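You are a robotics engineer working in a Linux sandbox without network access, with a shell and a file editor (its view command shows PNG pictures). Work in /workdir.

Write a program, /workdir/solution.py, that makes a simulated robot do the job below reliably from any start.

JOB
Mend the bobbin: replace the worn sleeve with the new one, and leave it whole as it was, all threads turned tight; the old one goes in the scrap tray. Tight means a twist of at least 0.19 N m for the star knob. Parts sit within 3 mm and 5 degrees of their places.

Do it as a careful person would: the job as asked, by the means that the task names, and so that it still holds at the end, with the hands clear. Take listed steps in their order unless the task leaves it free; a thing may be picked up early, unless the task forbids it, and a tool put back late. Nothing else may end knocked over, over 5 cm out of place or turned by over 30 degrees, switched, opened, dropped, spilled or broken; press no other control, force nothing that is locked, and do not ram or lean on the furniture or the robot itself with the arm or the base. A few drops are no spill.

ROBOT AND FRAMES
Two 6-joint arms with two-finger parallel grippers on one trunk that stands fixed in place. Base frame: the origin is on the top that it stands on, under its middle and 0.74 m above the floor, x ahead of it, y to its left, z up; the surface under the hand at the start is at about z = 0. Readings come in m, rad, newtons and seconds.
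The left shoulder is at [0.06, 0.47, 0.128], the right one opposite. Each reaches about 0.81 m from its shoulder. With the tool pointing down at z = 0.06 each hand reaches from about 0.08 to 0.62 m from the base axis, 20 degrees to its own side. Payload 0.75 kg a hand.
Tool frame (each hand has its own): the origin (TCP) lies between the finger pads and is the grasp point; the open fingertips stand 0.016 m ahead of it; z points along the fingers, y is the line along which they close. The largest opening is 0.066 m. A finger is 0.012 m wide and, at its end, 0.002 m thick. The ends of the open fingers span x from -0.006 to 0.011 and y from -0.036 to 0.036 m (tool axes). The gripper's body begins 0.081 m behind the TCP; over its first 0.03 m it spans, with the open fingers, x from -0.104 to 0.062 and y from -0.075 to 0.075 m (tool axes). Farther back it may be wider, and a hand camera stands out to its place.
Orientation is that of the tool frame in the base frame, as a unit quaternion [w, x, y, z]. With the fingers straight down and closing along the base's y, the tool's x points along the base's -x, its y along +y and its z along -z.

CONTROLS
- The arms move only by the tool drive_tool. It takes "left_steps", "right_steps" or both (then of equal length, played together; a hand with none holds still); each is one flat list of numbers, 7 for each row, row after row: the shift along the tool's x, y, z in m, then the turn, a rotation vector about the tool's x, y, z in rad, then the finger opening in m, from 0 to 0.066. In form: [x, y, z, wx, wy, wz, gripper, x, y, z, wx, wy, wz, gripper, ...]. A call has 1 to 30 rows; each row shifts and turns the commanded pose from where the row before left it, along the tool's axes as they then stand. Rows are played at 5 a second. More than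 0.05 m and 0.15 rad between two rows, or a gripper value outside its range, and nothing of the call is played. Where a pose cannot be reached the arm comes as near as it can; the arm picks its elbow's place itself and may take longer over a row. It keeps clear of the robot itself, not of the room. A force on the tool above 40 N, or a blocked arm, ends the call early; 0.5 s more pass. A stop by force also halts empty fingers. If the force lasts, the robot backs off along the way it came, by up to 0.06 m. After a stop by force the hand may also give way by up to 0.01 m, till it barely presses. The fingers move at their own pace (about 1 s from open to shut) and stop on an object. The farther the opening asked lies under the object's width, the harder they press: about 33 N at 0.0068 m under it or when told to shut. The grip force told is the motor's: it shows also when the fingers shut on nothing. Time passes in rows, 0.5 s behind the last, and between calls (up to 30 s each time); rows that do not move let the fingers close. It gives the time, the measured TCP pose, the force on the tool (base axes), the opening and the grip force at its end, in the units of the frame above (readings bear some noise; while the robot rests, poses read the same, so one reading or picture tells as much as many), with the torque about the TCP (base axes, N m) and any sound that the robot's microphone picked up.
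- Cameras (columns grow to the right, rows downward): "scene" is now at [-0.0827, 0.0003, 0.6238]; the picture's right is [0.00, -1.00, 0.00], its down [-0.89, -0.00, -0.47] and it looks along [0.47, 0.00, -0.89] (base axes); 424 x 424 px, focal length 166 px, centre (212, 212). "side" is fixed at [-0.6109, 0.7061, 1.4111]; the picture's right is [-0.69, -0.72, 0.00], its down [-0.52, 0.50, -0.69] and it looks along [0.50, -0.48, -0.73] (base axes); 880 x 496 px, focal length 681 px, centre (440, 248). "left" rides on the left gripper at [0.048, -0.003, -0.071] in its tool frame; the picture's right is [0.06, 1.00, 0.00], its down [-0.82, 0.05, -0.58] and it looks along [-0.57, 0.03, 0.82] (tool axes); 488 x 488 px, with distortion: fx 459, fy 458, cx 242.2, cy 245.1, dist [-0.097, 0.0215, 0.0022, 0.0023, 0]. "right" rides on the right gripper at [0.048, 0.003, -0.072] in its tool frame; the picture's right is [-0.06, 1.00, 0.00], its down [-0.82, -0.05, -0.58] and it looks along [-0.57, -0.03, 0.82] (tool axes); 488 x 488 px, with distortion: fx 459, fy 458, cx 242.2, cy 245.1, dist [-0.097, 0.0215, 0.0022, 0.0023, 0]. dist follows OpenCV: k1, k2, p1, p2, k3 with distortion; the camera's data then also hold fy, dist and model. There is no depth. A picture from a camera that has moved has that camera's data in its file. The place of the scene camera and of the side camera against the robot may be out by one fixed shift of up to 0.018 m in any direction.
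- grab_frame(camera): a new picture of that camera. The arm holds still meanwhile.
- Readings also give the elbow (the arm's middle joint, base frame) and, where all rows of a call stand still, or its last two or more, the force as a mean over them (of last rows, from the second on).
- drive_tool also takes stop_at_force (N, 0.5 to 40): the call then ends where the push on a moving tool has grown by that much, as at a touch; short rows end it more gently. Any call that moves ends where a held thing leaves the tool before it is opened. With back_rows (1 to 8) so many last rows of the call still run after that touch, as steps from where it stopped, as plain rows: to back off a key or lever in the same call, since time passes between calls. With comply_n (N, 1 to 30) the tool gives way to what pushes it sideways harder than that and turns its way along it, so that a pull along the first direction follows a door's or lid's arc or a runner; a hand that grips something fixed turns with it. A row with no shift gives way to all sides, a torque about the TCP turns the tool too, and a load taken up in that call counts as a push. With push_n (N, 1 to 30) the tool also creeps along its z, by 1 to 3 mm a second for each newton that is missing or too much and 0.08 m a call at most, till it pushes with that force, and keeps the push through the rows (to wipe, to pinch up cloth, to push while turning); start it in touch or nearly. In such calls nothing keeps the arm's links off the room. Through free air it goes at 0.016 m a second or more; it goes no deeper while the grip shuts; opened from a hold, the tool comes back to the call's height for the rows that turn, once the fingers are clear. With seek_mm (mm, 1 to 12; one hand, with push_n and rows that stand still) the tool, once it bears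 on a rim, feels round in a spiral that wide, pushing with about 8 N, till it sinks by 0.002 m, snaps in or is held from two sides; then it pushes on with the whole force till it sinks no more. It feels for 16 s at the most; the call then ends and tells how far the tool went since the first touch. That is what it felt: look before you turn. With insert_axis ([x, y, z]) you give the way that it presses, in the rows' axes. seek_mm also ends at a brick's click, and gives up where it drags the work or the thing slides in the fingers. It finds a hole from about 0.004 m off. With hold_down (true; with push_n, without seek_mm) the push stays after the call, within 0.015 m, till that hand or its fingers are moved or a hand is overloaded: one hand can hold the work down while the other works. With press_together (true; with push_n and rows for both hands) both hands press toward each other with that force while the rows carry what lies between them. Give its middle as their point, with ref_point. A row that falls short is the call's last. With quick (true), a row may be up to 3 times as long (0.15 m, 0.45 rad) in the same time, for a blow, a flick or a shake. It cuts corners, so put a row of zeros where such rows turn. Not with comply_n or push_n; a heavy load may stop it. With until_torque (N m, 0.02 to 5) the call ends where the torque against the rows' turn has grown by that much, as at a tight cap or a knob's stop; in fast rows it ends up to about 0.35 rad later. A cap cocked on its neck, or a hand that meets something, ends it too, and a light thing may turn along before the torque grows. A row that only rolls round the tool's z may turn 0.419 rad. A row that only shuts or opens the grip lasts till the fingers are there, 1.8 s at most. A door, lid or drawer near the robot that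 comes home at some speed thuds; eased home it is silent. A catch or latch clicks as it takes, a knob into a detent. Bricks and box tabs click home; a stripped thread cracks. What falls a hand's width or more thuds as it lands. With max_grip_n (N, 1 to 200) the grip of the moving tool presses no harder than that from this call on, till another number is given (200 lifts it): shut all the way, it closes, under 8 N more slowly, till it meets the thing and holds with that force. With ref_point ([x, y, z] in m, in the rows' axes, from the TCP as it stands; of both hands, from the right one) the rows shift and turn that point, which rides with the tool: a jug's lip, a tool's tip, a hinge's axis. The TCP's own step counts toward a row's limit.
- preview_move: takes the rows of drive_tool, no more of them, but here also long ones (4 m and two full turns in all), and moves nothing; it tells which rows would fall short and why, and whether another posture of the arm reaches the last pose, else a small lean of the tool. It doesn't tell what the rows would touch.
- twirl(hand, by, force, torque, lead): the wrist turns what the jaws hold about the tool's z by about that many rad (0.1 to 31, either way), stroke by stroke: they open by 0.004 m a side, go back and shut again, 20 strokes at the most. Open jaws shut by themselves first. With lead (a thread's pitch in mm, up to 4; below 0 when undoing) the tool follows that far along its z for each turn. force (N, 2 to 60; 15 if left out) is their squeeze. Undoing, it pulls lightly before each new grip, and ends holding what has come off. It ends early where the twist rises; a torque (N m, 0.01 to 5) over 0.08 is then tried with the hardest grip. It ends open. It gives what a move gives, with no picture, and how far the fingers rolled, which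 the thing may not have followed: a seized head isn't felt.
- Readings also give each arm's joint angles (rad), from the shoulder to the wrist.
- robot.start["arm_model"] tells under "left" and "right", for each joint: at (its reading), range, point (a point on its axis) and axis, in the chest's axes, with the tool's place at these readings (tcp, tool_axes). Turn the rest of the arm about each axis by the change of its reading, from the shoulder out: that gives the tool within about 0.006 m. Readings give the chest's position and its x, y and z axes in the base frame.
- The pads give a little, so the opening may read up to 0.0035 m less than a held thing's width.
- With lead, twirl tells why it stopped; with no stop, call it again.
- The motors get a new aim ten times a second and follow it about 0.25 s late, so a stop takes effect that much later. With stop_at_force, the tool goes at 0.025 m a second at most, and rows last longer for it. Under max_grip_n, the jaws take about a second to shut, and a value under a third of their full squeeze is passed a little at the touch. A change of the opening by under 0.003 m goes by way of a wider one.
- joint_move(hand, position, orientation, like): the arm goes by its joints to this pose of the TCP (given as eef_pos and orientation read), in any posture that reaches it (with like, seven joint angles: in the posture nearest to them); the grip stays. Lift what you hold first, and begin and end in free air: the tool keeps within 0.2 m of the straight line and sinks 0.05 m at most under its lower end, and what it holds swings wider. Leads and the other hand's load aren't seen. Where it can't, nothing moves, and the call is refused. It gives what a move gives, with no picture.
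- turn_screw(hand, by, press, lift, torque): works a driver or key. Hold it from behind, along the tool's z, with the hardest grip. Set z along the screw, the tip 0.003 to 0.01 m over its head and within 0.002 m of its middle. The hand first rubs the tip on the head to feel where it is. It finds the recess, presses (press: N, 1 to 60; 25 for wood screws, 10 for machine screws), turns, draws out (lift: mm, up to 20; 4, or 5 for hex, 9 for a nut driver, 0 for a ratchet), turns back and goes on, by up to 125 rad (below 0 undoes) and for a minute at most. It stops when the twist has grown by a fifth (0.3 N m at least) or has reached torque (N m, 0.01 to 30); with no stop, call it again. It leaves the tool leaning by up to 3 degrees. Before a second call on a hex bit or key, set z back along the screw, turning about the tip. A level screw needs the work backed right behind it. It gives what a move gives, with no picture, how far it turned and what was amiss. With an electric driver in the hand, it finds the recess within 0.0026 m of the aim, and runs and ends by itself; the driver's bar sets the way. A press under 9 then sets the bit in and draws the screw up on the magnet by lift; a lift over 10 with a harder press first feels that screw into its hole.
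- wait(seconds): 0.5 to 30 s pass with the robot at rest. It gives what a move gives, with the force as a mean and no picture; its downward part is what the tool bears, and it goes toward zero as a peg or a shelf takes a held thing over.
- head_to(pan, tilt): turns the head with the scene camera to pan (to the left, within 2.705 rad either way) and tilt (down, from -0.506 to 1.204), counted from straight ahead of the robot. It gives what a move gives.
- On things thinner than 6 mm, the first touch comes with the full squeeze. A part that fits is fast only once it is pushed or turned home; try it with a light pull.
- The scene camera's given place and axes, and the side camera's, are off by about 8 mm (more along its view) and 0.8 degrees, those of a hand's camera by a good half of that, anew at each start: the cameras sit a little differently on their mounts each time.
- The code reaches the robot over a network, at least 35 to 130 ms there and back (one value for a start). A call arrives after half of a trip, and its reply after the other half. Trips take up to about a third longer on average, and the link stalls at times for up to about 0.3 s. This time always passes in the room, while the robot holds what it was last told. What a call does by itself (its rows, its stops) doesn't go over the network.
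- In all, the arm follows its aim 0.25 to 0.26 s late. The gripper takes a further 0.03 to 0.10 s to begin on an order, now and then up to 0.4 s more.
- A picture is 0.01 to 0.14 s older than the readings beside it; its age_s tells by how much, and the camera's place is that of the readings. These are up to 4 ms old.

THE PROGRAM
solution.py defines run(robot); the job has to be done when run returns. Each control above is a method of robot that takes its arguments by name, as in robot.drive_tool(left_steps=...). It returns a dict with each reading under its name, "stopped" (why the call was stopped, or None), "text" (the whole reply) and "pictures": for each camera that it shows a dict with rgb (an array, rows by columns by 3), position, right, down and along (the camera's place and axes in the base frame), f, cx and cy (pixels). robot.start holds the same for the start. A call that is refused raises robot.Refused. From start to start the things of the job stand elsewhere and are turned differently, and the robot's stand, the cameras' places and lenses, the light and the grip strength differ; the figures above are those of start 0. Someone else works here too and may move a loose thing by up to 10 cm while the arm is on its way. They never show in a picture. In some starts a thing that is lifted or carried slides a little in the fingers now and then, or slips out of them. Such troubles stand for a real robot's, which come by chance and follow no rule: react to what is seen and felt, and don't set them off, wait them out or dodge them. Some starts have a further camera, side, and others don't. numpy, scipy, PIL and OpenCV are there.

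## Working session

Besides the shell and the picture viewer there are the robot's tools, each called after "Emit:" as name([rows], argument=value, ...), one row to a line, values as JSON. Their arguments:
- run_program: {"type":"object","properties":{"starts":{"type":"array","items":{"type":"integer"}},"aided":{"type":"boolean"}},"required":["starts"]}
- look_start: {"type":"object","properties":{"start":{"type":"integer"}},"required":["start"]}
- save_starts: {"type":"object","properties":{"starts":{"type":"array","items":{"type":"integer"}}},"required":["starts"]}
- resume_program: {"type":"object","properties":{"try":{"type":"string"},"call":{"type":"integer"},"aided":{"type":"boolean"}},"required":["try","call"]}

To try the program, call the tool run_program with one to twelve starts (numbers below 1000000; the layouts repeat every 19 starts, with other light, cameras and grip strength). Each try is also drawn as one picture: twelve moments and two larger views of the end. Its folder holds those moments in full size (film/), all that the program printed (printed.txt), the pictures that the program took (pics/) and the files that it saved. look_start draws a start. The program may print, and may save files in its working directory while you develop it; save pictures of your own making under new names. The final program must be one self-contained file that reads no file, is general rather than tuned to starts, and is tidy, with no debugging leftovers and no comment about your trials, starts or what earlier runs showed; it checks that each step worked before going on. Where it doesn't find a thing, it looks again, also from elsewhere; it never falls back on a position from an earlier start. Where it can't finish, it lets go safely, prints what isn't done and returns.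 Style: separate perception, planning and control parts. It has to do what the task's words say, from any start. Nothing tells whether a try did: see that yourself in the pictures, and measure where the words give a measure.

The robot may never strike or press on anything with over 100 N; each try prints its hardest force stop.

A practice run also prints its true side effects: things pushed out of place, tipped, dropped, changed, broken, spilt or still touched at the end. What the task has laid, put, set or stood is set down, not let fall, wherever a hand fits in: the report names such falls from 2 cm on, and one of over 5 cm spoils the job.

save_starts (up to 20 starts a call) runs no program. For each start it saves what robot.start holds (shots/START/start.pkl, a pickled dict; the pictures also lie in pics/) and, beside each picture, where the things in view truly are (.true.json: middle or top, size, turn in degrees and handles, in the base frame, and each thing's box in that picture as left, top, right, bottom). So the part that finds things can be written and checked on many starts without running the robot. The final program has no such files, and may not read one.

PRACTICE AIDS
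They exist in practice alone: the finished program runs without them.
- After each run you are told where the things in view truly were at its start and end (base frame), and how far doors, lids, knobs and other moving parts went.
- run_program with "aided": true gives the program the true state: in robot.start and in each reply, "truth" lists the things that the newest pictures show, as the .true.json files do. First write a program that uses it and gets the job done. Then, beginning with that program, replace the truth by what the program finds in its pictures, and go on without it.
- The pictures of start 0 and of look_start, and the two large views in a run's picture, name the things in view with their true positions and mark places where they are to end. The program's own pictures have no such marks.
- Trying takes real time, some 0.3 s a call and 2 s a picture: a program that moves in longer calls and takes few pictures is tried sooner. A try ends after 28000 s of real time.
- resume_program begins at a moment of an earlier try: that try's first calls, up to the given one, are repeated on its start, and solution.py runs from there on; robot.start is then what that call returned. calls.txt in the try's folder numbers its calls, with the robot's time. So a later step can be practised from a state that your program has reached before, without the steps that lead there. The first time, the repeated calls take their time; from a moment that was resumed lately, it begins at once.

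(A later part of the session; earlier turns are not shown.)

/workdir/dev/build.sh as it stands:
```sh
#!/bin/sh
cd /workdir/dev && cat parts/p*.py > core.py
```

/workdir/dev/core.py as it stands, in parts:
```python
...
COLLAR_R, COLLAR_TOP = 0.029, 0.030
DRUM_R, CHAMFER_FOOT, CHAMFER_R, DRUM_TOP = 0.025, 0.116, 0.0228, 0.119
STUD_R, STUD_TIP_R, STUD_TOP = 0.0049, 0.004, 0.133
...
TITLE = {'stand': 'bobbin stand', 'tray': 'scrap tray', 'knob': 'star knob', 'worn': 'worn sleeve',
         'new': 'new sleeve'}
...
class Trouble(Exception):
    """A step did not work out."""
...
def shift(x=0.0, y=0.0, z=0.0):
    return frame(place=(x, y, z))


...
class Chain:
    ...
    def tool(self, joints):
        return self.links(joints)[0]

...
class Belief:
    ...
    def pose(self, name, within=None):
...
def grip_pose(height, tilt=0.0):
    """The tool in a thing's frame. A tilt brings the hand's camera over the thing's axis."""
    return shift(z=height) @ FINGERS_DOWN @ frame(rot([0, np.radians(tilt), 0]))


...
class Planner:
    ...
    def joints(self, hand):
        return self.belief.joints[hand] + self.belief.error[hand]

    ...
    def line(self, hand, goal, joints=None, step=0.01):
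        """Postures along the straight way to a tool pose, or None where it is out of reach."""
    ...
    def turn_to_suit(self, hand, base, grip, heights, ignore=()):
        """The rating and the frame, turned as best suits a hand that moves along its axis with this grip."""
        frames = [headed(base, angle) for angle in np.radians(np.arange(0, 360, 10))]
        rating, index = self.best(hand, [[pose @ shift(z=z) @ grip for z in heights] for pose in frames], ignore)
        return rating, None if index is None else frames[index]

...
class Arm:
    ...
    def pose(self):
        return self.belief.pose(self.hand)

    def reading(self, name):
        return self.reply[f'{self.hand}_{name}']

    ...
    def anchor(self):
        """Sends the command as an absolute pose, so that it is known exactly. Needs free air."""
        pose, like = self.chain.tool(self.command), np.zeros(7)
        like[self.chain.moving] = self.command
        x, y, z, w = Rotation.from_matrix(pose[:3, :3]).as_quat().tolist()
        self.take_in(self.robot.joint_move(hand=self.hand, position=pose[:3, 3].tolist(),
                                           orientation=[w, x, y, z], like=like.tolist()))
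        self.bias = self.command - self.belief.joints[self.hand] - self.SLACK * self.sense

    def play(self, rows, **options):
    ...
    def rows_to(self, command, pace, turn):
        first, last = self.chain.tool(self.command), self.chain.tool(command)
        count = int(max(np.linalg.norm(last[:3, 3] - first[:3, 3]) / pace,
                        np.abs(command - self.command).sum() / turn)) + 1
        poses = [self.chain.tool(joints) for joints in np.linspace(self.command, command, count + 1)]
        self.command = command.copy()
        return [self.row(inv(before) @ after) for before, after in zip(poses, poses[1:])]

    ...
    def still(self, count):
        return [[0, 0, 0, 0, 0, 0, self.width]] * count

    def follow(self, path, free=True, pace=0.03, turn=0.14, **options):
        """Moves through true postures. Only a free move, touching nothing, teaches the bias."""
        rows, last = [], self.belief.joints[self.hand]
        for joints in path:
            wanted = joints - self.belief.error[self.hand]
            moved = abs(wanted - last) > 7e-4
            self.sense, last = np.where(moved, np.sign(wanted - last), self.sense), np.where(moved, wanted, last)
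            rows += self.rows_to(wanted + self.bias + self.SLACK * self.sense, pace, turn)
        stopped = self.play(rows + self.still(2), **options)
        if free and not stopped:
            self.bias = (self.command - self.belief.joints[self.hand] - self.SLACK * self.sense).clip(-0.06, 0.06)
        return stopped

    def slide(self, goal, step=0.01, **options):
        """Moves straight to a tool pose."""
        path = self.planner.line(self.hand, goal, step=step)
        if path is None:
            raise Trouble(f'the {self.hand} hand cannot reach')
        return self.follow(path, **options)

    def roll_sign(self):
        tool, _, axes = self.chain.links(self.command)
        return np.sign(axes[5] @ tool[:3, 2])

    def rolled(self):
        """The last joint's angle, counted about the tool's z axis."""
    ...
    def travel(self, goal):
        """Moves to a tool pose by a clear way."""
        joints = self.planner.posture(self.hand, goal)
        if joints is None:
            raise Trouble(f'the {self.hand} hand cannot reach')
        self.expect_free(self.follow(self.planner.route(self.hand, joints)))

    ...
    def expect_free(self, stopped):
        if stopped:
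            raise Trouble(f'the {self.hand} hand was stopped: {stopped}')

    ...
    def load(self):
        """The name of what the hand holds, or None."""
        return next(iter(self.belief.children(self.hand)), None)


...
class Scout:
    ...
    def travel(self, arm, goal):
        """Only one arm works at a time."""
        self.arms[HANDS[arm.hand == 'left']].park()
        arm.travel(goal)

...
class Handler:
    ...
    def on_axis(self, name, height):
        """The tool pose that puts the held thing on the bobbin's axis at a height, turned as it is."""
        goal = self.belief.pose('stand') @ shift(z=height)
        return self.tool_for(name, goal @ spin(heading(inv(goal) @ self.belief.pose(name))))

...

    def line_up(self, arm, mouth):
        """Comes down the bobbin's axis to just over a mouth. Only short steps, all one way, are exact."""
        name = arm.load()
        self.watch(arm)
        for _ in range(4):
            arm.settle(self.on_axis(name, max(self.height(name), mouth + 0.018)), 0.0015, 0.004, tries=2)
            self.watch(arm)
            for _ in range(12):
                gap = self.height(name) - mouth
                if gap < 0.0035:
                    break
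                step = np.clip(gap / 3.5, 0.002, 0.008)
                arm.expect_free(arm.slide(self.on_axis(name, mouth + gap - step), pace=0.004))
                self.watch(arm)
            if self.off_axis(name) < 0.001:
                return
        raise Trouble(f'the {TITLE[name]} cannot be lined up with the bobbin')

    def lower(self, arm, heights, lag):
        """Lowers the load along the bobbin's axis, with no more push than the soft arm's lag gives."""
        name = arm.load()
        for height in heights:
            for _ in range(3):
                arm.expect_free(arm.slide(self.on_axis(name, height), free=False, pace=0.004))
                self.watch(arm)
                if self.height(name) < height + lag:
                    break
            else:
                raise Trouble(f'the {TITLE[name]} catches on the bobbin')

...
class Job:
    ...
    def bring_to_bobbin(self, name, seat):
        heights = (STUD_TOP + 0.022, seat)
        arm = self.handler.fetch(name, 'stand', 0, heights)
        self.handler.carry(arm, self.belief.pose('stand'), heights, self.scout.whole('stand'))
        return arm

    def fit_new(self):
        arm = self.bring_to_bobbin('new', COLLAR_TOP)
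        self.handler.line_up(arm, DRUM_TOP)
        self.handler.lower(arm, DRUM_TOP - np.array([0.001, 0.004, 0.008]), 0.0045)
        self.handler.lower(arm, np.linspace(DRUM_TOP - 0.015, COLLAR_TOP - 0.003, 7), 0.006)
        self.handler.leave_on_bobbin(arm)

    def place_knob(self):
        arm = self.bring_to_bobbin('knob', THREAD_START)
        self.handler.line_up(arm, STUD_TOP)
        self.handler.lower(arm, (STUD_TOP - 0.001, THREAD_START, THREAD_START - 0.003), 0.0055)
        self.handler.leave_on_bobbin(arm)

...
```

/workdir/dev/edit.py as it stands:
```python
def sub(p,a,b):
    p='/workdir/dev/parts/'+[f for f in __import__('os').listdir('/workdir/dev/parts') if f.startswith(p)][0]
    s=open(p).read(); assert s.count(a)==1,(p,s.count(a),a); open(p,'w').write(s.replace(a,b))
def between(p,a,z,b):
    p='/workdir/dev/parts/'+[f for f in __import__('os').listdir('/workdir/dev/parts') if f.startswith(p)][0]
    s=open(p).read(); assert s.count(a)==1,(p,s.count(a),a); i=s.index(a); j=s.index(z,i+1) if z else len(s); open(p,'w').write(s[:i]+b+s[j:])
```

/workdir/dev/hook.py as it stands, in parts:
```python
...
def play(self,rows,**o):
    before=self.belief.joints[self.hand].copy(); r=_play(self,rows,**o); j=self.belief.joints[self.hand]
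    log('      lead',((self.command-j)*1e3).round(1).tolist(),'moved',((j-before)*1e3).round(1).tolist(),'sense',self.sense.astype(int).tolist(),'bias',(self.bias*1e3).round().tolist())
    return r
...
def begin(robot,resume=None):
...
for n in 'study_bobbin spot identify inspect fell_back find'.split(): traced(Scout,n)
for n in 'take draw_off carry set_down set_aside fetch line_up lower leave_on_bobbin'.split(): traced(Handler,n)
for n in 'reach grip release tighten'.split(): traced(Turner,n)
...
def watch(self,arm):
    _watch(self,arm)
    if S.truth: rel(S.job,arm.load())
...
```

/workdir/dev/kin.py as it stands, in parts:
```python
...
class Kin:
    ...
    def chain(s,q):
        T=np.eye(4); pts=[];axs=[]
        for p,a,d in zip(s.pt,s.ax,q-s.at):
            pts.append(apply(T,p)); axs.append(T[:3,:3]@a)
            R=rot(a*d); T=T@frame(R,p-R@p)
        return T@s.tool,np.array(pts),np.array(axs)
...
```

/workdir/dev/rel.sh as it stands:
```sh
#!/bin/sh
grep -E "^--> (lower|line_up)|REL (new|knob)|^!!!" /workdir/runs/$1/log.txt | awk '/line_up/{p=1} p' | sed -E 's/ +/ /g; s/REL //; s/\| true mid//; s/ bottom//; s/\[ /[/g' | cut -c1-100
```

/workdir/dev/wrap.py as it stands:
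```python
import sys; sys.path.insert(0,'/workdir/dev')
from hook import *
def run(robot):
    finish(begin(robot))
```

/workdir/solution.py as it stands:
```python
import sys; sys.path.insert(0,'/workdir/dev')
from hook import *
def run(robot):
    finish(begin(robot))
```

```bash
cd /workdir; awk '/line_up right/{p=1} p' runs/021_start1/log.txt | grep -E "lead|REL|^\[" | head -66 | sed -E 's/ +/ /g; s/\| true.*//; s/roll.*->/->/; s/j7.*//; s/, /,/g' | cut -c1-190
```

```text
 REL new bottom [ -0.4 -2.4 155. ] tilt [0.4 0.2] 
[162] t=391.5 right rows 3 sum [ 1.1 -5.5 6.6] -> [0.2733,0.0183,0.2191] 
 lead [5.4,-1.4,-28.4,-4.2,7.8,-1.9] moved [1.8,-3.4,5.5,-3.0,-18.1,1.8] sense [1,1,-1,-1,-1,1] bias [1.0,-18.0,-14.0,4.0,-3.0,-8.0]
[163] t=392.8 right rows 3 sum [-1.7 0.5 1.2] -> [0.2731,0.018,0.2195] 
 lead [3.9,2.7,-30.2,-0.5,14.8,2.0] moved [4.0,3.6,-7.5,-10.1,12.5,0.6] sense [1,1,-1,-1,1,1] bias [3.0,-10.0,-23.0,-2.0,11.0,-3.0]
 REL new bottom [ 0. 0. 157.] tilt [-0.3 0. ] 
[165] t=395.5 right rows 5 sum [-5.7 1.2 10. ] -> [0.2736,0.0195,0.2111] 
 lead [-0.1,-2.9,-13.1,1.9,6.3,-1.8] moved [-2.3,6.9,16.9,4.3,-21.3,7.4] sense [-1,1,1,1,-1,1] bias [2.0,-6.0,-25.0,2.0,12.0,0.0]
 REL new bottom [ -0.2 1.7 148.6] tilt [0.3 0. ] 
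[167] t=397.7 right rows 3 sum [-1.4 -0.2 -3.2] -> [0.2738,0.0187,0.2051] 
 lead [4.1,-24.6,-1.3,-2.7,-4.6,-3.4] moved [0.7,-3.0,25.9,-9.4,-21.3,11.6] sense [1,-1,1,-1,-1,1] bias [2.0,-12.0,-18.0,-0.0,9.0,-3.0]
 REL new bottom [ 0.3 1. 142.4] tilt [0.2 0.1] 
[169] t=400.1 right rows 4 sum [-3.9 -0.4 5.5] -> [0.2729,0.0192,0.2005] 
 lead [2.5,-24.6,4.9,-2.4,-7.9,1.3] moved [2.7,-4.5,23.8,-7.1,-23.3,4.2] sense [1,-1,1,-1,-1,1] bias [2.0,-16.0,-6.0,-1.0,-2.0,-5.0]
 REL new bottom [ -0.5 1.5 138.1] tilt [-0. -0.] 
[171] t=402.6 right rows 4 sum [-2.5 2.8 4.8] -> [0.2738,0.018,0.1943] 
 lead [-0.8,-23.9,0.2,-1.1,-2.7,2.1] moved [-3.4,-3.3,26.5,-1.9,-23.6,1.2] sense [-1,-1,1,-1,-1,1] bias [0.0,-16.0,-0.0,-0.0,-5.0,-0.0]
 REL new bottom [ 0.4 0.4 132.2] tilt [-0. -0.] 
[173] t=405.1 right rows 3 sum [-1.8 -0.9 2.6] -> [0.274,0.0176,0.192] 
 lead [1.0,-21.7,-0.5,-0.7,-2.8,4.1] moved [-1.1,-2.5,13.5,-2.6,-11.3,2.2] sense [-1,-1,1,-1,-1,1] bias [1.0,-15.0,-5.0,1.0,0.0,1.0]
 REL new bottom [ 0.7 0. 129.6] tilt [-0.1 -0.1] 
[175] t=407.9 right rows 6 sum [-5.7 -4. 10.7] -> [0.2722,0.0181,0.1876] 
 lead [2.6,-2.5,-7.9,2.0,2.2,-2.9] moved [3.5,0.0,15.3,-3.7,-12.2,10.3] sense [1,1,1,-1,-1,1] bias [3.0,-13.0,-5.0,1.0,0.0,3.0]
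 REL new bottom [ -1.2 0.4 125.1] tilt [0. 0.] 
[177] t=410.1 right rows 3 sum [0.3 2.9 2.5] -> [0.274,0.0178,0.1867] 
 lead [-1.4,-0.2,-9.4,6.1,4.2,-7.7] moved [-2.8,-1.9,7.6,-3.7,-9.2,0.5] sense [-1,1,1,-1,-1,-1] bias [1.0,-12.0,-13.0,4.0,5.0,-4.0]
 REL new bottom [ 0.6 0.3 124.5] tilt [-0.1 -0.1] 
[179] t=412.4 right rows 3 sum [-1.4 -2.8 0.9] -> [0.2726,0.0182,0.1834] 
 lead [2.8,-3.8,-7.2,-0.7,-0.4,-0.7] moved [0.5,3.7,3.6,6.1,0.4,-1.9] sense [1,1,1,-1,-1,1] bias [1.0,-9.0,-14.0,8.0,7.0,-6.0]
 REL new bottom [ -1.3 0.4 120.9] tilt [0.4 0.2] 
[181] t=415.0 right rows 4 sum [ 14.5 1.9 -25. ] -> [0.2728,0.0196,0.1963] 
 lead [1.0,-29.5,-14.4,1.4,3.9,-4.6] moved [1.5,-1.5,-40.6,3.4,41.7,-10.8] sense [1,-1,-1,1,1,-1] bias [1.0,-13.0,-12.0,1.0,3.0,-2.0]
[182] t=416.2 right rows 3 sum [-0.3 4.3 -0.1] -> [0.2735,0.019,0.1988] 
 lead [-2.9,-32.0,-2.7,-5.3,-1.8,-3.0] moved [-2.0,-5.3,1.2,0.8,-2.0,-2.5] sense [-1,-1,1,-1,-1,-1] bias [-1.0,-21.0,-9.0,-1.0,1.0,-3.0]
 REL new bottom [ -0.2 1.1 136.9] tilt [0.2 0.1] 
[184] t=418.8 right rows 4 sum [-2.6 0.2 3.6] -> [0.2748,0.0176,0.1952] 
 lead [0.8,-32.6,2.1,-9.4,-7.9,4.3] moved [-3.6,-3.3,19.0,-1.9,-15.1,2.0] sense [-1,-1,1,-1,-1,1] bias [-1.0,-23.0,-8.0,-3.0,1.0,-2.0]
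 REL new bottom [ 1.2 -0.4 132.9] tilt [0.2 0.1] 
[186] t=421.4 right rows 4 sum [-2.6 -3.8 2.5] -> [0.2728,0.0183,0.194] 
 lead [3.9,-28.1,2.3,-9.8,-8.6,5.4] moved [5.3,-5.9,16.3,-7.9,-15.6,9.3] sense [1,-1,1,-1,-1,1] bias [3.0,-24.0,-3.0,-7.0,-5.0,3.0]
 REL new bottom [ -0.4 0.8 131.6] tilt [-0.1 -0.1] 
[188] t=423.9 right rows 4 sum [-0.7 2.3 3.5] -> [0.2738,0.0184,0.1935] 
 lead [-0.6,-25.2,5.8,-7.4,-10.9,6.1] moved [-1.1,-2.2,7.0,-2.7,-6.8,0.0] sense [-1,-1,1,-1,-1,1] bias [2.0,-19.0,-3.0,-8.0,-6.0,4.0]
 REL new bottom [ 0.6 0.7 131.1] tilt [-0.2 -0.2] 
[190] t=426.9 right rows 6 sum [-6.1 -1.8 11.4] -> [0.2739,0.017,0.1893] 
 lead [-0.4,-3.4,-4.2,2.0,-4.4,-1.9] moved [-0.7,-1.7,16.5,-3.2,-10.2,8.1] sense [-1,1,1,1,-1,1] bias [1.0,-16.0,1.0,-5.0,-8.0,5.0]
 REL new bottom [ 0.5 -0.6 126.7] tilt [-0.1 -0. ] 
[192] t=429.5 right rows 3 sum [-0.4 -1.1 2.1] -> [0.274,0.0175,0.1864] 
 lead [1.2,-1.3,-10.2,1.2,0.5,0.9] moved [-1.1,1.2,7.7,1.9,-8.2,-1.3] sense [-1,1,1,1,-1,1] bias [2.0,-12.0,-9.0,0.0,-1.0,-3.0]
 REL new bottom [ 0.6 -0. 123.8] tilt [-0.1 0.1] 
[194] t=431.9 right rows 4 sum [ 3.2 0. -7. ] -> [0.2733,0.018,0.1858] 
 lead [1.0,-18.1,-7.1,-0.8,-4.7,0.9] moved [0.4,-2.0,5.0,2.4,-3.0,2.6] sense [-1,-1,1,1,-1,1] bias [3.0,-10.0,-15.0,-1.0,4.0,-1.0]
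 REL new bottom [ -0.3 0.2 123.4] tilt [0.1 0.1] 
[196] t=434.2 right rows 3 sum [-0.1 0.5 1.7] -> [0.2742,0.0181,0.1863] 
 lead [1.7,-15.9,-4.0,-3.6,-7.6,1.6] moved [-0.4,-3.2,5.9,-5.0,-6.3,2.7] sense [-1,-1,1,-1,-1,1] bias [3.0,-9.0,-12.0,-3.0,-2.0,-1.0]
 REL new bottom [ 0.8 0.4 124. ] tilt [-0.1 -0. ] 
[198] t=436.5 right rows 3 sum [-1.4 -1.2 1.1] -> [0.2744,0.0184,0.1864] 
 lead [1.2,-14.4,-2.9,7.2,-6.1,-5.3] moved [1.0,-2.1,5.8,-5.9,-6.4,8.7] sense [-1,-1,1,1,-1,1] bias [4.0,-7.0,-9.0,-2.0,-5.0,0.0]
 REL new bottom [ 1.1 1. 124. ] tilt [-0.1 -0.2] 
[200] t=438.8 right rows 3 sum [-2. -2.6 0.7] -> [0.2721,0.019,0.1856] 
 lead [3.8,-11.9,-4.2,2.6,-2.7,-5.5] moved [2.3,-3.1,7.5,5.1,-4.7,1.6] sense [1,-1,1,1,-1,1] bias [3.0,-5.0,-8.0,5.0,-3.0,-7.0]
 REL new bottom [ -1.6 1.8 123.4] tilt [ 0.2 -0.3] 
[202] t=441.2 right rows 4 sum [0.4 4.2 1.9] -> [0.2726,0.019,0.185] 
 lead [-2.0,-10.2,-4.8,-2.3,1.0,1.1] moved [-0.4,-1.9,7.1,-3.5,-6.7,-10.8] sense [-1,-1,1,-1,-1,-1] bias [2.0,-3.0,-9.0,1.0,0.0,-7.0]
 REL new bottom [ -0.5 1.2 122.3] tilt [-0.2 -0. ] 
[204] t=443.7 right rows 4 sum [ 9.7 1.4 -14.7] -> [0.2729,0.0183,0.1963] 
```

```bash
cd /workdir; for r in 018_start1 019_start1 020_start1; do ls runs/$r | tr '\n' ' '; echo; wc -l runs/$r/printed.txt; done; head -30 runs/020_start1/printed.txt | cut -c1-220; ls runs/021_start1 | tr '\n' ' '
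```

```text
calls.txt film film.png log.txt pics printed.txt solution.py 
16 runs/018_start1/printed.txt
calls.txt film film.png log.txt pics printed.txt rec.pkl solution.py 
0 runs/019_start1/printed.txt
calls.txt film film.png log.txt pics printed.txt rec.pkl solution.py 
0 runs/020_start1/printed.txt
calls.txt ck_01_survey_the_table.pkl ck_02_unscrew_the_star_knob.pkl ck_03_put_the_star_knob_aside.pkl ck_04_put_the_worn_sleeve_in_the_tray.pkl ck_05_fit_the_new_sleeve.pkl ck_06_put_the_star_knob_back.pkl ck_07_tighten_the_star_knob.pkl film film.png fit log.txt pics printed.txt solution.py start_copy.pkl 
```

```bash
cd /workdir; cat runs/020_start1/solution.py; cat runs/018_start1/printed.txt | cut -c1-200; grep -n "line_up\|checkpoint" runs/021_start1/log.txt
```

```text
import sys; sys.path.insert(0,'/workdir/dev')
from hook import *
def run(robot):
    job=begin(robot,'/workdir/runs/017_start1/ck_05_fit_the_new_sleeve.pkl'); b=job.belief; P=job.planner
    arm=job.arms['right']
    goal=P.turn_to_suit('right',b.pose('stand'),grip_pose(0,25),(0.23,))[1]@grip_pose(0.23,25)
    job.scout.travel(arm,goal)
    rec=[]
    def go(tag,dz,rows=1,still=0,**o):
        r=[]
        for k in range(rows):
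            c=arm.chain.solve(shift(z=dz/rows)@arm.chain.tool(arm.command),arm.command); r+=arm.rows_to(c,1,1)
        arm.play(r+arm.still(still),**o)
        rec.append((tag,arm.chain.tool(arm.command)[:3,3],np.array(arm.reading('eef_pos')),arm.command.copy(),np.array(arm.reading('joint angles'))[arm.chain.moving]))
    for tag,dz,rows,still,n,o in (('.1',1e-4,1,0,20,{}),('.5',5e-4,1,0,20,{}),('2',2e-3,1,0,20,{}),('2x4',2e-3,4,0,20,{}),('2s',2e-3,1,2,20,{}),('2x20',2e-3,20,0,20,{}),('2f',2e-3,1,0,20,dict(stop_at_force=30))):
        go('up',0.25-arm.chain.tool(arm.command)[2,3],4); go('dn',-0.02,4)
        for k in range(n): go(tag,-dz,rows,still,**o)
    pickle.dump(rec,open('rec.pkl','wb'))
Traceback (most recent call last):
  File "solution.py", line 7, in run
    job.scout.travel(arm,goal)
    ~~~~~~~~~~~~~~~~^^^^^^^^^^
  File "/workdir/dev/core.py", line 1173, in travel
    arm.travel(goal)
    ~~~~~~~~~~^^^^^^
  File "/workdir/dev/hook.py", line 117, in w
    r=fn(self,*a,**k)
  File "/workdir/dev/core.py", line 1120, in travel
    raise Trouble(f'the {self.hand} hand cannot reach')
core.Trouble: the right hand cannot reach
1:=== checkpoint 01_survey_the_table at call 0 t=0
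42:=== checkpoint 02_unscrew_the_star_knob at call 15 t=34.1
277:=== checkpoint 03_put_the_star_knob_aside at call 88 t=210.4
307:=== checkpoint 04_put_the_worn_sleeve_in_the_tray at call 97 t=229.9
425:=== checkpoint 05_fit_the_new_sleeve at call 131 t=292.5
500:--> line_up right 0.119
821:=== checkpoint 06_put_the_star_knob_back at call 240 t=492.9
867:--> line_up left 0.133
981:=== checkpoint 07_tighten_the_star_knob at call 282 t=581.5
```

```bash
cd /workdir; cat > solution.py <<'EOF'
import sys; sys.path.insert(0,'/workdir/dev')
from hook import *
def run(robot):
    job=begin(robot,'/workdir/runs/021_start1/ck_05_fit_the_new_sleeve.pkl'); b=job.belief; P=job.planner
    arm=job.arms['right']
    goal=P.turn_to_suit('right',b.pose('stand'),grip_pose(0,25),(0.23,))[1]@grip_pose(0.23,25)
    job.scout.travel(arm,goal)
    rec=[]
    def go(tag,d,still=2):
        arm.play(arm.rows_to(arm.command+d,1,1)+arm.still(still))
        rec.append((tag,arm.chain.tool(arm.command)[:3,3],np.array(arm.reading('eef_pos')),arm.command.copy(),np.array(arm.reading('joint angles'))[arm.chain.moving],b.joints['right'].copy(),arm.reply['time_s']))
    for j in range(5):
        for s,n in ((-1,8),(1,14),(-1,14),(1,8)):
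            for k in range(n): go(j,np.eye(6)[j]*s*0.004)
    for k in range(8): go(5,np.zeros(6),10)
    pickle.dump(rec,open('rec.pkl','wb'))
EOF
```

```text
(no output)
```

Emit:
resume_program(try="021_start1", call=131, aided=true)

```text
start 1: the program ran to its end; ended at 612 s after 234 calls; force stops 0; side effects: none; picture: runs/022_start1/film.png
truly, at the start (base frame, m): new sleeve middle [0.103, -0.019, 0.044], turned -13.0 degrees; star knob middle [0.265, 0.02, 0.135], turned -90.0 degrees; worn sleeve middle [0.265, 0.02, 0.074], turned -90.0 degrees; drum scrap top [0.265, 0.25, 0.004], turned -87.0 degrees; bobbin stand middle [0.265, 0.02, 0.067], turned -90.0 degrees; scrap tray middle [0.265, 0.25, 0.018], turned -87.0 degrees; leaflet middle [0.371, -0.333, 0.133], turned -90.0 degrees
truly, at the end (base frame, m): new sleeve middle [0.103, -0.019, 0.044], turned -13.0 degrees; star knob middle [0.134, 0.095, 0.016], turned 101.0 degrees; worn sleeve middle [0.266, 0.249, 0.048], turned -58.0 degrees; drum scrap top [0.265, 0.25, 0.004], turned -87.0 degrees; bobbin stand middle [0.265, 0.02, 0.067], turned -90.0 degrees; scrap tray middle [0.265, 0.25, 0.018], turned -87.0 degrees; leaflet middle [0.371, -0.333, 0.133], turned -90.0 degrees
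```

```bash
cd /workdir; python3 -c "import matplotlib; print(matplotlib.__version__)"; cat > dev/pl.py <<'EOF'
import pickle,sys,numpy as np,cv2
rec=pickle.load(open(sys.argv[1],'rb'))
c=np.array([r[3] for r in rec]); q=np.array([r[4] for r in rec]); qi=np.array([r[5] for r in rec]); tag=np.array([r[0] for r in rec])
im=np.full((6*170,1300,3),255,np.uint8)
for j in range(6):
    y0=85+170*j; cv2.line(im,(0,y0),(1300,y0),(200,200,200))
    for arr,col in ((c[:,j]-c[0,j],(0,0,0)),(q[:,j]-c[0,j],(0,0,255)),(qi[:,j]-c[0,j],(255,0,0))):
        pts=np.c_[np.arange(len(arr))*1280/len(arr)+10,y0-arr*1e3*2].round().astype(np.int32); cv2.polylines(im,[pts],False,col,1,cv2.LINE_AA)
    cv2.putText(im,f'j{j+1}',(3,y0-60),0,.6,(0,0,0))
cv2.imwrite('pics/m.png',im)
EOF
python3 dev/pl.py runs/022_start1/rec.pkl
```

```text
Traceback (most recent call last):
  File "<string>", line 1, in <module>
    import matplotlib; print(matplotlib.__version__)
    ^^^^^^^^^^^^^^^^^
ModuleNotFoundError: No module named 'matplotlib'
```

View /workdir/pics/m.png

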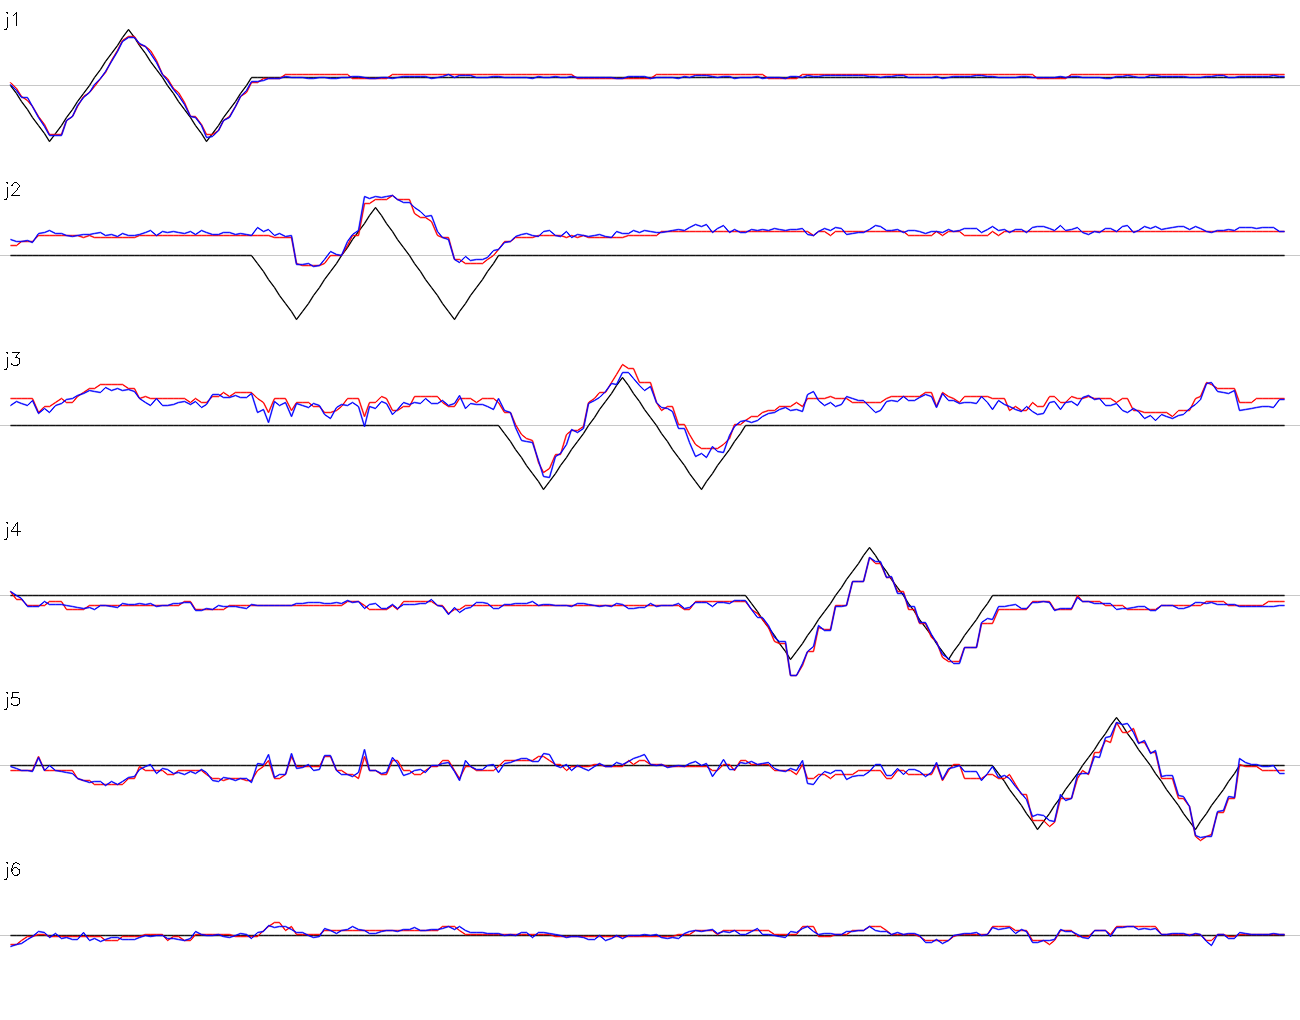

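```bash
cd /workdir; python3 - <<'EOF'
import pickle,numpy as np
np.set_printoptions(precision=1,suppress=True,linewidth=200)
rec=pickle.load(open('runs/022_start1/rec.pkl','rb'))
c0=rec[0][3]; print(c0*1e3)
for i in list(range(0,26))+list(range(42,70)):
    r=rec[i]; print(i,r[0],round(r[6],1),'cmd',(r[3]-c0)[r[0]].round(3),'pos-cmd',(r[2]-r[1])*1e3,'q',((r[4]-rec[0][4])*1e3).round().astype(int))
EOF
sed -n 140,143p runs/022_start1/calls.txt | cut -c1-300
```

```text
[1045.6  507.9  908.6  402.9 1580.5 1950.3]
0 0 324.8 cmd 0.0 pos-cmd [-0.9 -0.2 -7.2] q [0 0 0 0 0 0]
1 0 326.0 cmd -0.004 pos-cmd [-1.2 -0.3 -7.4] q [-3  0  0 -4  0  0]
2 0 327.2 cmd -0.008 pos-cmd [-0.9 -0.1 -7.4] q [-7  2  0 -4  0  2]
3 0 328.4 cmd -0.012 pos-cmd [-2.2  0.6 -7.6] q [-9  2  0 -7  0  4]
4 0 329.6 cmd -0.016 pos-cmd [-2.   0.2 -7.8] q [-12   2   0  -7   0   4]
5 0 330.8 cmd -0.02 pos-cmd [-1.2 -0.2 -8.1] q [-17   5  -7  -7   7   5]
6 0 332.0 cmd -0.024 pos-cmd [-1.   0.8 -9. ] q [-21   5  -4  -7   0   5]
7 0 333.2 cmd -0.028 pos-cmd [-0.5  0.4 -9. ] q [-26   5  -4  -5   0   4]
8 0 334.4 cmd -0.024 pos-cmd [ 1.4 -0.5 -9.3] q [-26   5  -2  -5   0   4]
9 0 335.6 cmd -0.02 pos-cmd [ 3.1 -1.3 -9.5] q [-26   5   0  -5   0   4]
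10 0 336.8 cmd -0.016 pos-cmd [ 1.5 -0.9 -9.7] q [-19   5  -2  -9   0   4]
11 0 338.0 cmd -0.012 pos-cmd [ 2.4 -1.3 -9.7] q [-17   5  -2  -9   0   4]
12 0 339.2 cmd -0.008 pos-cmd [  2.   -0.8 -10.2] q [-12   5   1  -9  -4   4]
13 0 340.4 cmd -0.004 pos-cmd [  2.2  -0.8 -10.8] q [-7  4  3 -9 -5  4]
14 0 341.6 cmd 0.0 pos-cmd [  2.7  -1.  -11.2] q [-5  5  5 -7 -5  4]
15 0 342.8 cmd 0.004 pos-cmd [  2.8  -1.  -11.5] q [-2  4  5 -7 -7  4]
16 0 344.0 cmd 0.008 pos-cmd [  3.2  -1.  -11.4] q [ 2  4  7 -7 -7  4]
17 0 345.2 cmd 0.012 pos-cmd [  3.4  -1.2 -11.5] q [ 5  4  7 -7 -7  2]
18 0 346.5 cmd 0.016 pos-cmd [  2.9  -1.1 -11.3] q [11  4  7 -7 -7  2]
19 0 347.7 cmd 0.02 pos-cmd [  2.6  -0.9 -11.2] q [16  4  7 -7 -7  2]
20 0 348.9 cmd 0.024 pos-cmd [  1.9  -0.6 -11.4] q [21  4  7 -7 -7  4]
21 0 350.1 cmd 0.028 pos-cmd [  2.5  -1.4 -11.2] q [23  4  5 -7 -4  4]
22 0 351.3 cmd 0.024 pos-cmd [  0.6  -0.7 -11. ] q [23  4  5 -7 -4  4]
23 0 352.5 cmd 0.02 pos-cmd [ -0.   -0.6 -10.1] q [19  5  0 -7  2  4]
24 0 353.7 cmd 0.016 pos-cmd [-1.2 -0.1 -9.9] q [18  5  1 -7  0  5]
25 0 354.9 cmd 0.012 pos-cmd [ -1.6   0.1 -10. ] q [16  5  0 -7  0  5]
42 0 375.6 cmd 0.0 pos-cmd [  2.5  -0.8 -10.5] q [-5  5  3 -7 -5  4]
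43 0 376.9 cmd 0.004 pos-cmd [  2.   -0.5 -10.6] q [ 0  5  3 -7 -5  4]
44 1 378.0 cmd -0.004 pos-cmd [  2.1  -0.3 -11.8] q [ 0  5  0 -7  0  4]
45 1 379.3 cmd -0.008 pos-cmd [  1.9  -0.2 -13.6] q [ 2  5 -2 -7  2  7]
46 1 380.5 cmd -0.012 pos-cmd [  1.7   0.4 -14.1] q [ 2  5 -7 -7  5  9]
47 1 381.7 cmd -0.016 pos-cmd [  2.1   1.3 -17.7] q [ 2  4  0 -7 -4 11]
48 1 382.9 cmd -0.02 pos-cmd [  2.3   1.7 -19.5] q [ 2  4  0 -7 -4 11]
49 1 384.1 cmd -0.024 pos-cmd [  2.    1.9 -21.3] q [ 4  4  0 -7 -2  7]
50 1 385.4 cmd -0.028 pos-cmd [  1.9   1.4 -21.8] q [ 4  4 -6 -7  7  9]
51 1 386.5 cmd -0.032 pos-cmd [  1.6   1.2 -18. ] q [ 4 -9 -2 -7  2  5]
52 1 387.8 cmd -0.028 pos-cmd [  1.4   0.8 -15.7] q [  4 -10  -2  -7   2   5]
53 1 389.0 cmd -0.024 pos-cmd [  1.2   0.3 -13.5] q [  4 -10  -2  -7   2   5]
54 1 390.1 cmd -0.02 pos-cmd [  1.    0.  -11.3] q [  4 -10  -4  -7   2   5]
55 1 391.4 cmd -0.016 pos-cmd [ 0.7 -0.1 -9.2] q [  4 -10  -4  -7   2   5]
56 1 392.6 cmd -0.012 pos-cmd [ 0.3 -0.9 -7.4] q [ 4 -9 -7 -7  7  7]
57 1 393.8 cmd -0.008 pos-cmd [ 0.6 -0.9 -6.8] q [ 4 -5 -7 -7  7  7]
58 1 394.9 cmd -0.004 pos-cmd [ 0.6 -0.6 -5.4] q [ 4 -5 -6 -7  0  7]
59 1 396.3 cmd 0.0 pos-cmd [ 0.4 -0.8 -3.7] q [ 4 -5 -4 -7  0  7]
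60 1 397.5 cmd 0.004 pos-cmd [ 0.4 -0.5 -4.9] q [ 4  0  0 -5 -2  7]
61 1 398.7 cmd 0.008 pos-cmd [ 0.1 -0.4 -5.1] q [ 2  5  0 -5 -2  7]
62 1 399.9 cmd 0.012 pos-cmd [-0.1 -0.7 -3.4] q [ 2  5  0 -5 -4  7]
63 1 401.1 cmd 0.016 pos-cmd [ 0.8 -0.8 -7.6] q [ 2 21 -9 -7  7  7]
64 1 402.3 cmd 0.02 pos-cmd [ 0.8 -0.5 -7.8] q [ 2 21 -2 -9  0  7]
65 1 403.5 cmd 0.024 pos-cmd [ 0.7 -0.7 -5.8] q [ 2 23 -2 -9  0  7]
66 1 404.7 cmd 0.02 pos-cmd [ 0.9 -0.7 -9. ] q [ 2 23  1 -9 -2  7]
67 1 405.9 cmd 0.016 pos-cmd [  1.1  -0.3 -11. ] q [ 2 23  0 -9 -2  7]
68 1 407.1 cmd 0.012 pos-cmd [  1.   -0.5 -11.5] q [ 4 25 -6 -7  5  7]
69 1 408.3 cmd 0.008 pos-cmd [  1.3  -0.2 -13.6] q [ 4 23 -6 -9  5  7]
140 327.2 s drive_tool
141 328.4 s drive_tool
142 329.6 s drive_tool
143 330.8 s drive_tool
```

```bash
cd /workdir; python3 - <<'EOF'
import pickle,numpy as np
np.set_printoptions(precision=1,suppress=True,linewidth=200)
rec=pickle.load(open('runs/020_start1/rec.pkl','rb'))
for tag in ('.5','2','2x4','2s','2x20','2f'):
    R=[r for r in rec if r[0]==tag]
    print(tag,'z',np.array([(r[2]-r[1])[2]*1e3 for r in R]))
    print('   x',np.array([(r[2]-r[1])[0]*1e3 for r in R]))
    print('   y',np.array([(r[2]-r[1])[1]*1e3 for r in R]))
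    for j in (1,2,4): print('   q',j+1,np.array([(r[4]-r[3])[j]*1e3 for r in R]).round().astype(int), 'cmd total',round((R[-1][3]-R[0][3])[j]*1e3))
EOF
```

```text
.5 z [ -7.9 -10.2 -10.3  -9.9  -9.4 -11.4 -11.  -12.3 -11.8 -11.3 -10.8 -10.7 -10.3 -10.6 -13.2 -12.6 -12.7 -12.2 -11.8 -11.4]
   x [0.9 0.9 0.8 0.8 0.8 0.8 0.7 0.8 0.8 0.8 0.7 0.9 0.9 0.8 0.5 0.5 0.7 0.8 0.7 0.7]
   y [1.4 0.9 1.1 1.1 1.  0.9 0.8 0.8 0.8 0.8 0.8 1.1 1.  1.  0.6 0.6 1.1 1.3 1.3 1.3]
   q 2 [21 21 22 20 20 21 21 21 22 22 21 21 21 22 22 22 22 22 22 22] cmd total -7
   q 3 [-10  -2  -3  -3  -6   1  -1   3   1  -1  -4  -3  -5  -3   5   2   4   2   1  -1] cmd total 43
   q 5 [9 6 6 8 7 4 6 3 4 6 8 6 7 6 3 5 0 1 3 5] cmd total -33
2 z [-12.1 -11.6 -13.  -14.1 -14.1 -14.  -14.4 -15.3 -14.1 -14.1 -13.2 -14.5 -16.1 -14.  -13.5 -13.9 -15.5 -14.3 -14.7 -13. ]
   x [0.6 0.8 0.6 0.7 0.6 0.8 0.7 0.5 0.7 0.6 0.9 0.9 0.7 1.  1.  0.8 0.5 0.7 0.4 0.6]
   y [1.4 2.  1.7 1.5 1.4 1.5 1.3 1.3 1.4 1.4 1.6 1.1 0.7 1.2 1.3 1.1 0.4 0.7 0.6 1. ]
   q 2 [22 24 25 24 26 25 26 27 27 28 29 27 28 29 27 28 28 26 27 27] cmd total -16
   q 3 [ 0 -2  1  4  2  0  1  3 -2 -3 -6 -2  2 -3 -6 -4  0 -2  0 -5] cmd total 153
   q 5 [3 5 3 1 3 3 4 2 5 5 6 4 2 5 6 8 5 4 4 7] cmd total -126
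2x4 z [-14.3 -13.5 -12.1 -15.3 -15.7 -15.4 -15.  -15.4 -15.3 -15.7 -15.4 -15.4 -15.7 -16.1 -14.1 -16.  -15.9 -15.9 -17.  -16.9]
   x [-0.6 -0.6 -0.5 -0.6 -0.4 -0.4 -0.6 -0.6 -0.4 -0.3 -0.9 -0.6 -0.5 -0.8 -0.5 -0.9 -0.7 -1.2 -1.3 -1.9]
   y [1.6 1.9 1.8 1.6 2.1 1.6 1.6 1.6 1.7 1.7 1.6 1.8 1.8 1.7 2.3 1.5 1.7 1.6 1.3 1.1]
   q 2 [23 24 24 25 24 25 25 26 25 26 25 26 24 25 25 25 25 23 24 24] cmd total -15
   q 3 [ 7  4 -2  6  8  7  5  6  6  7  6  7  6  8  3  8  9  9 14 14] cmd total 152
   q 5 [-1  1  5 -1 -2  1  1 -2 -2 -2 -1 -3 -4 -5 -4 -4 -7 -8 -8 -7] cmd total -126
2s z [-13.8 -16.1 -15.1 -14.1 -13.8 -16.6 -15.8 -16.2 -16.7 -17.1 -16.2 -17.7 -16.8 -16.3 -16.  -16.2 -16.1 -16.4 -16.3 -14.2]
   x [-2.6 -2.8 -2.4 -1.8 -1.8 -2.2 -2.2 -2.2 -2.3 -2.3 -2.2 -2.3 -2.1 -1.8 -2.1 -2.2 -2.4 -2.1 -2.  -1.7]
   y [2.6 2.1 2.6 3.  3.3 2.3 2.6 2.7 2.4 2.1 1.9 1.7 1.9 1.9 2.1 1.5 1.5 1.5 1.2 1.7]
   q 2 [19 20 21 22 23 23 24 23 24 25 23 24 24 24 23 23 24 22 22 23] cmd total -16
   q 3 [11 17 14  8  6 15 12 12 14 13 10 16 13 12 11 12 11 13 13  6] cmd total 153
   q 5 [-6 -8 -8 -6 -6 -9 -8 -8 -9 -7 -5 -8 -8 -7 -5 -6 -5 -7 -6 -4] cmd total -126
2x20 z [-13.5 -12.6 -13.  -11.7 -10.2  -9.6  -9.8  -8.7  -8.2  -8.4  -8.5  -7.8  -7.6  -6.7  -7.3  -6.9  -6.3  -5.8  -4.7  -4.3]
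   x [ -3.   -2.7  -3.3  -4.1  -4.8  -5.4  -5.8  -5.8  -6.4  -6.8  -8.   -8.1  -8.9  -9.1 -10.6 -11.1 -11.9 -12.1 -12.8 -13.1]
   y [ 2.8  3.1  3.8  4.2  5.2  5.6  6.1  6.5  7.3  7.3  8.1  8.   9.3  9.8 10.1 10.6 11.4 11.7 13.  13.5]
   q 2 [19 18 19 19 20 21 22 23 24 25 26 26 27 28 28 28 31 31 31 34] cmd total -15
   q 3 [ 13   9  11   5  -2  -5  -5 -11 -14 -16 -16 -19 -21 -26 -24 -28 -30 -34 -39 -41] cmd total 152
   q 5 [-8 -8 -8 -6 -4 -2 -4 -1 -2  0  0  3  1  2  2  4  3  7  8  5] cmd total -126
2f z [-12.3 -13.6 -12.9 -12.9 -14.8 -16.1 -17.4 -16.5 -16.6 -16.6 -15.  -17.2 -17.2 -17.9 -15.8 -15.9 -14.9 -16.4 -15.6 -15.4]
   x [-13.1 -13.  -12.9 -12.6 -13.  -12.8 -13.1 -13.  -13.  -13.  -12.7 -12.7 -12.7 -12.9 -12.7 -12.6 -12.4 -12.6 -12.6 -12.6]
   y [15.9 15.6 15.7 15.8 15.4 15.2 15.  15.3 15.4 14.9 15.4 15.1 15.2 14.8 15.1 15.1 15.2 14.7 14.7 14.8]
   q 2 [55 55 57 58 57 56 57 56 57 58 58 59 57 58 57 57 57 56 56 56] cmd total -16
   q 3 [-53 -50 -54 -54 -49 -46 -41 -45 -46 -46 -50 -42 -43 -40 -48 -46 -49 -44 -45 -45] cmd total 153
   q 5 [11 10 13 14 10  8  6  8  8  9 11  6  6  5  9  8 10  9  9  8] cmd total -126
```

```bash
cd /workdir/dev && python3 - <<'EOF'
from edit import *
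sub('p5','''        stopped = self.play(rows + self.still(2), **options)
        if free and not stopped:
            self.bias = (self.command - self.belief.joints[self.hand] - self.SLACK * self.sense).clip(-0.06, 0.06)
        return stopped
''','''        stopped = self.play(rows + self.still(2), **options)
        if free and not stopped:
            self.learn_bias()
        return stopped

    def learn_bias(self):
        self.bias = (self.command - self.belief.joints[self.hand] - self.SLACK * self.sense).clip(-0.06, 0.06)

    def nudge(self, offset):
        """Shifts the command a little, making no allowance for slack."""
        path = self.planner.line(self.hand, shift(*offset) @ self.pose())
        if path is None:
            raise Trouble(f'the {self.hand} hand cannot reach')
        rows = self.rows_to(self.command + path[-1] - self.planner.joints(self.hand), 0.004, 0.14)
        self.expect_free(self.play(rows + self.still(1)))
        self.learn_bias()
''')
sub('p5',"        self.bias = self.command - self.belief.joints[self.hand] - self.SLACK * self.sense\n","        self.learn_bias()\n")
between('p6','    def line_up(self, arm, mouth):','    def lower(self','''    def enter(self, arm, mouth, depth):
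        """Feeds the load over a mouth on the bobbin's axis. It sinks only while it is within a funnel."""
        name = arm.load()
        for gap in (0.024, 0.014):
            self.watch(arm)
            arm.expect_free(arm.slide(self.on_axis(name, mouth + gap)))
        aim = np.inf
        for _ in range(30):
            self.watch(arm)
            x, y, height = self.belief.pose(name, 'stand')[:3, 3]
            if height < mouth - depth:
                return
            if height > aim + 0.007:
                break
            funnel = 0.0008 + 0.25 * max(0, height - mouth - 0.003)
            drop = 0.0025 if np.hypot(x, y) < funnel or height < mouth else 0
            aim = min(aim, height) - drop
            arm.nudge(-self.belief.pose('stand')[:3, :3] @ [0.7 * x, 0.7 * y, drop])
        raise Trouble(f'the {TITLE[name]} does not go on to the bobbin')

''')
between('p6',"        self.handler.line_up(arm, DRUM_TOP)","        self.handler.leave_on_bobbin",'''        self.handler.enter(arm, DRUM_TOP, 0.007)
        self.handler.lower(arm, np.linspace(DRUM_TOP - 0.018, COLLAR_TOP - 0.003, 7), 0.006)
''')
between('p6',"        self.handler.line_up(arm, STUD_TOP)","        self.handler.leave_on_bobbin",'''        self.handler.enter(arm, STUD_TOP, 0.003)
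''')
sub('p6',"heights = (STUD_TOP + 0.022, seat)","heights = (STUD_TOP + 0.03, seat)")
EOF
./build.sh; sed -i 's/line_up lower leave/enter lower leave/' hook.py; sed -i 's/line_up/enter/g' rel.sh; cd ..; cp dev/wrap.py solution.py
```

```text
(no output)
```

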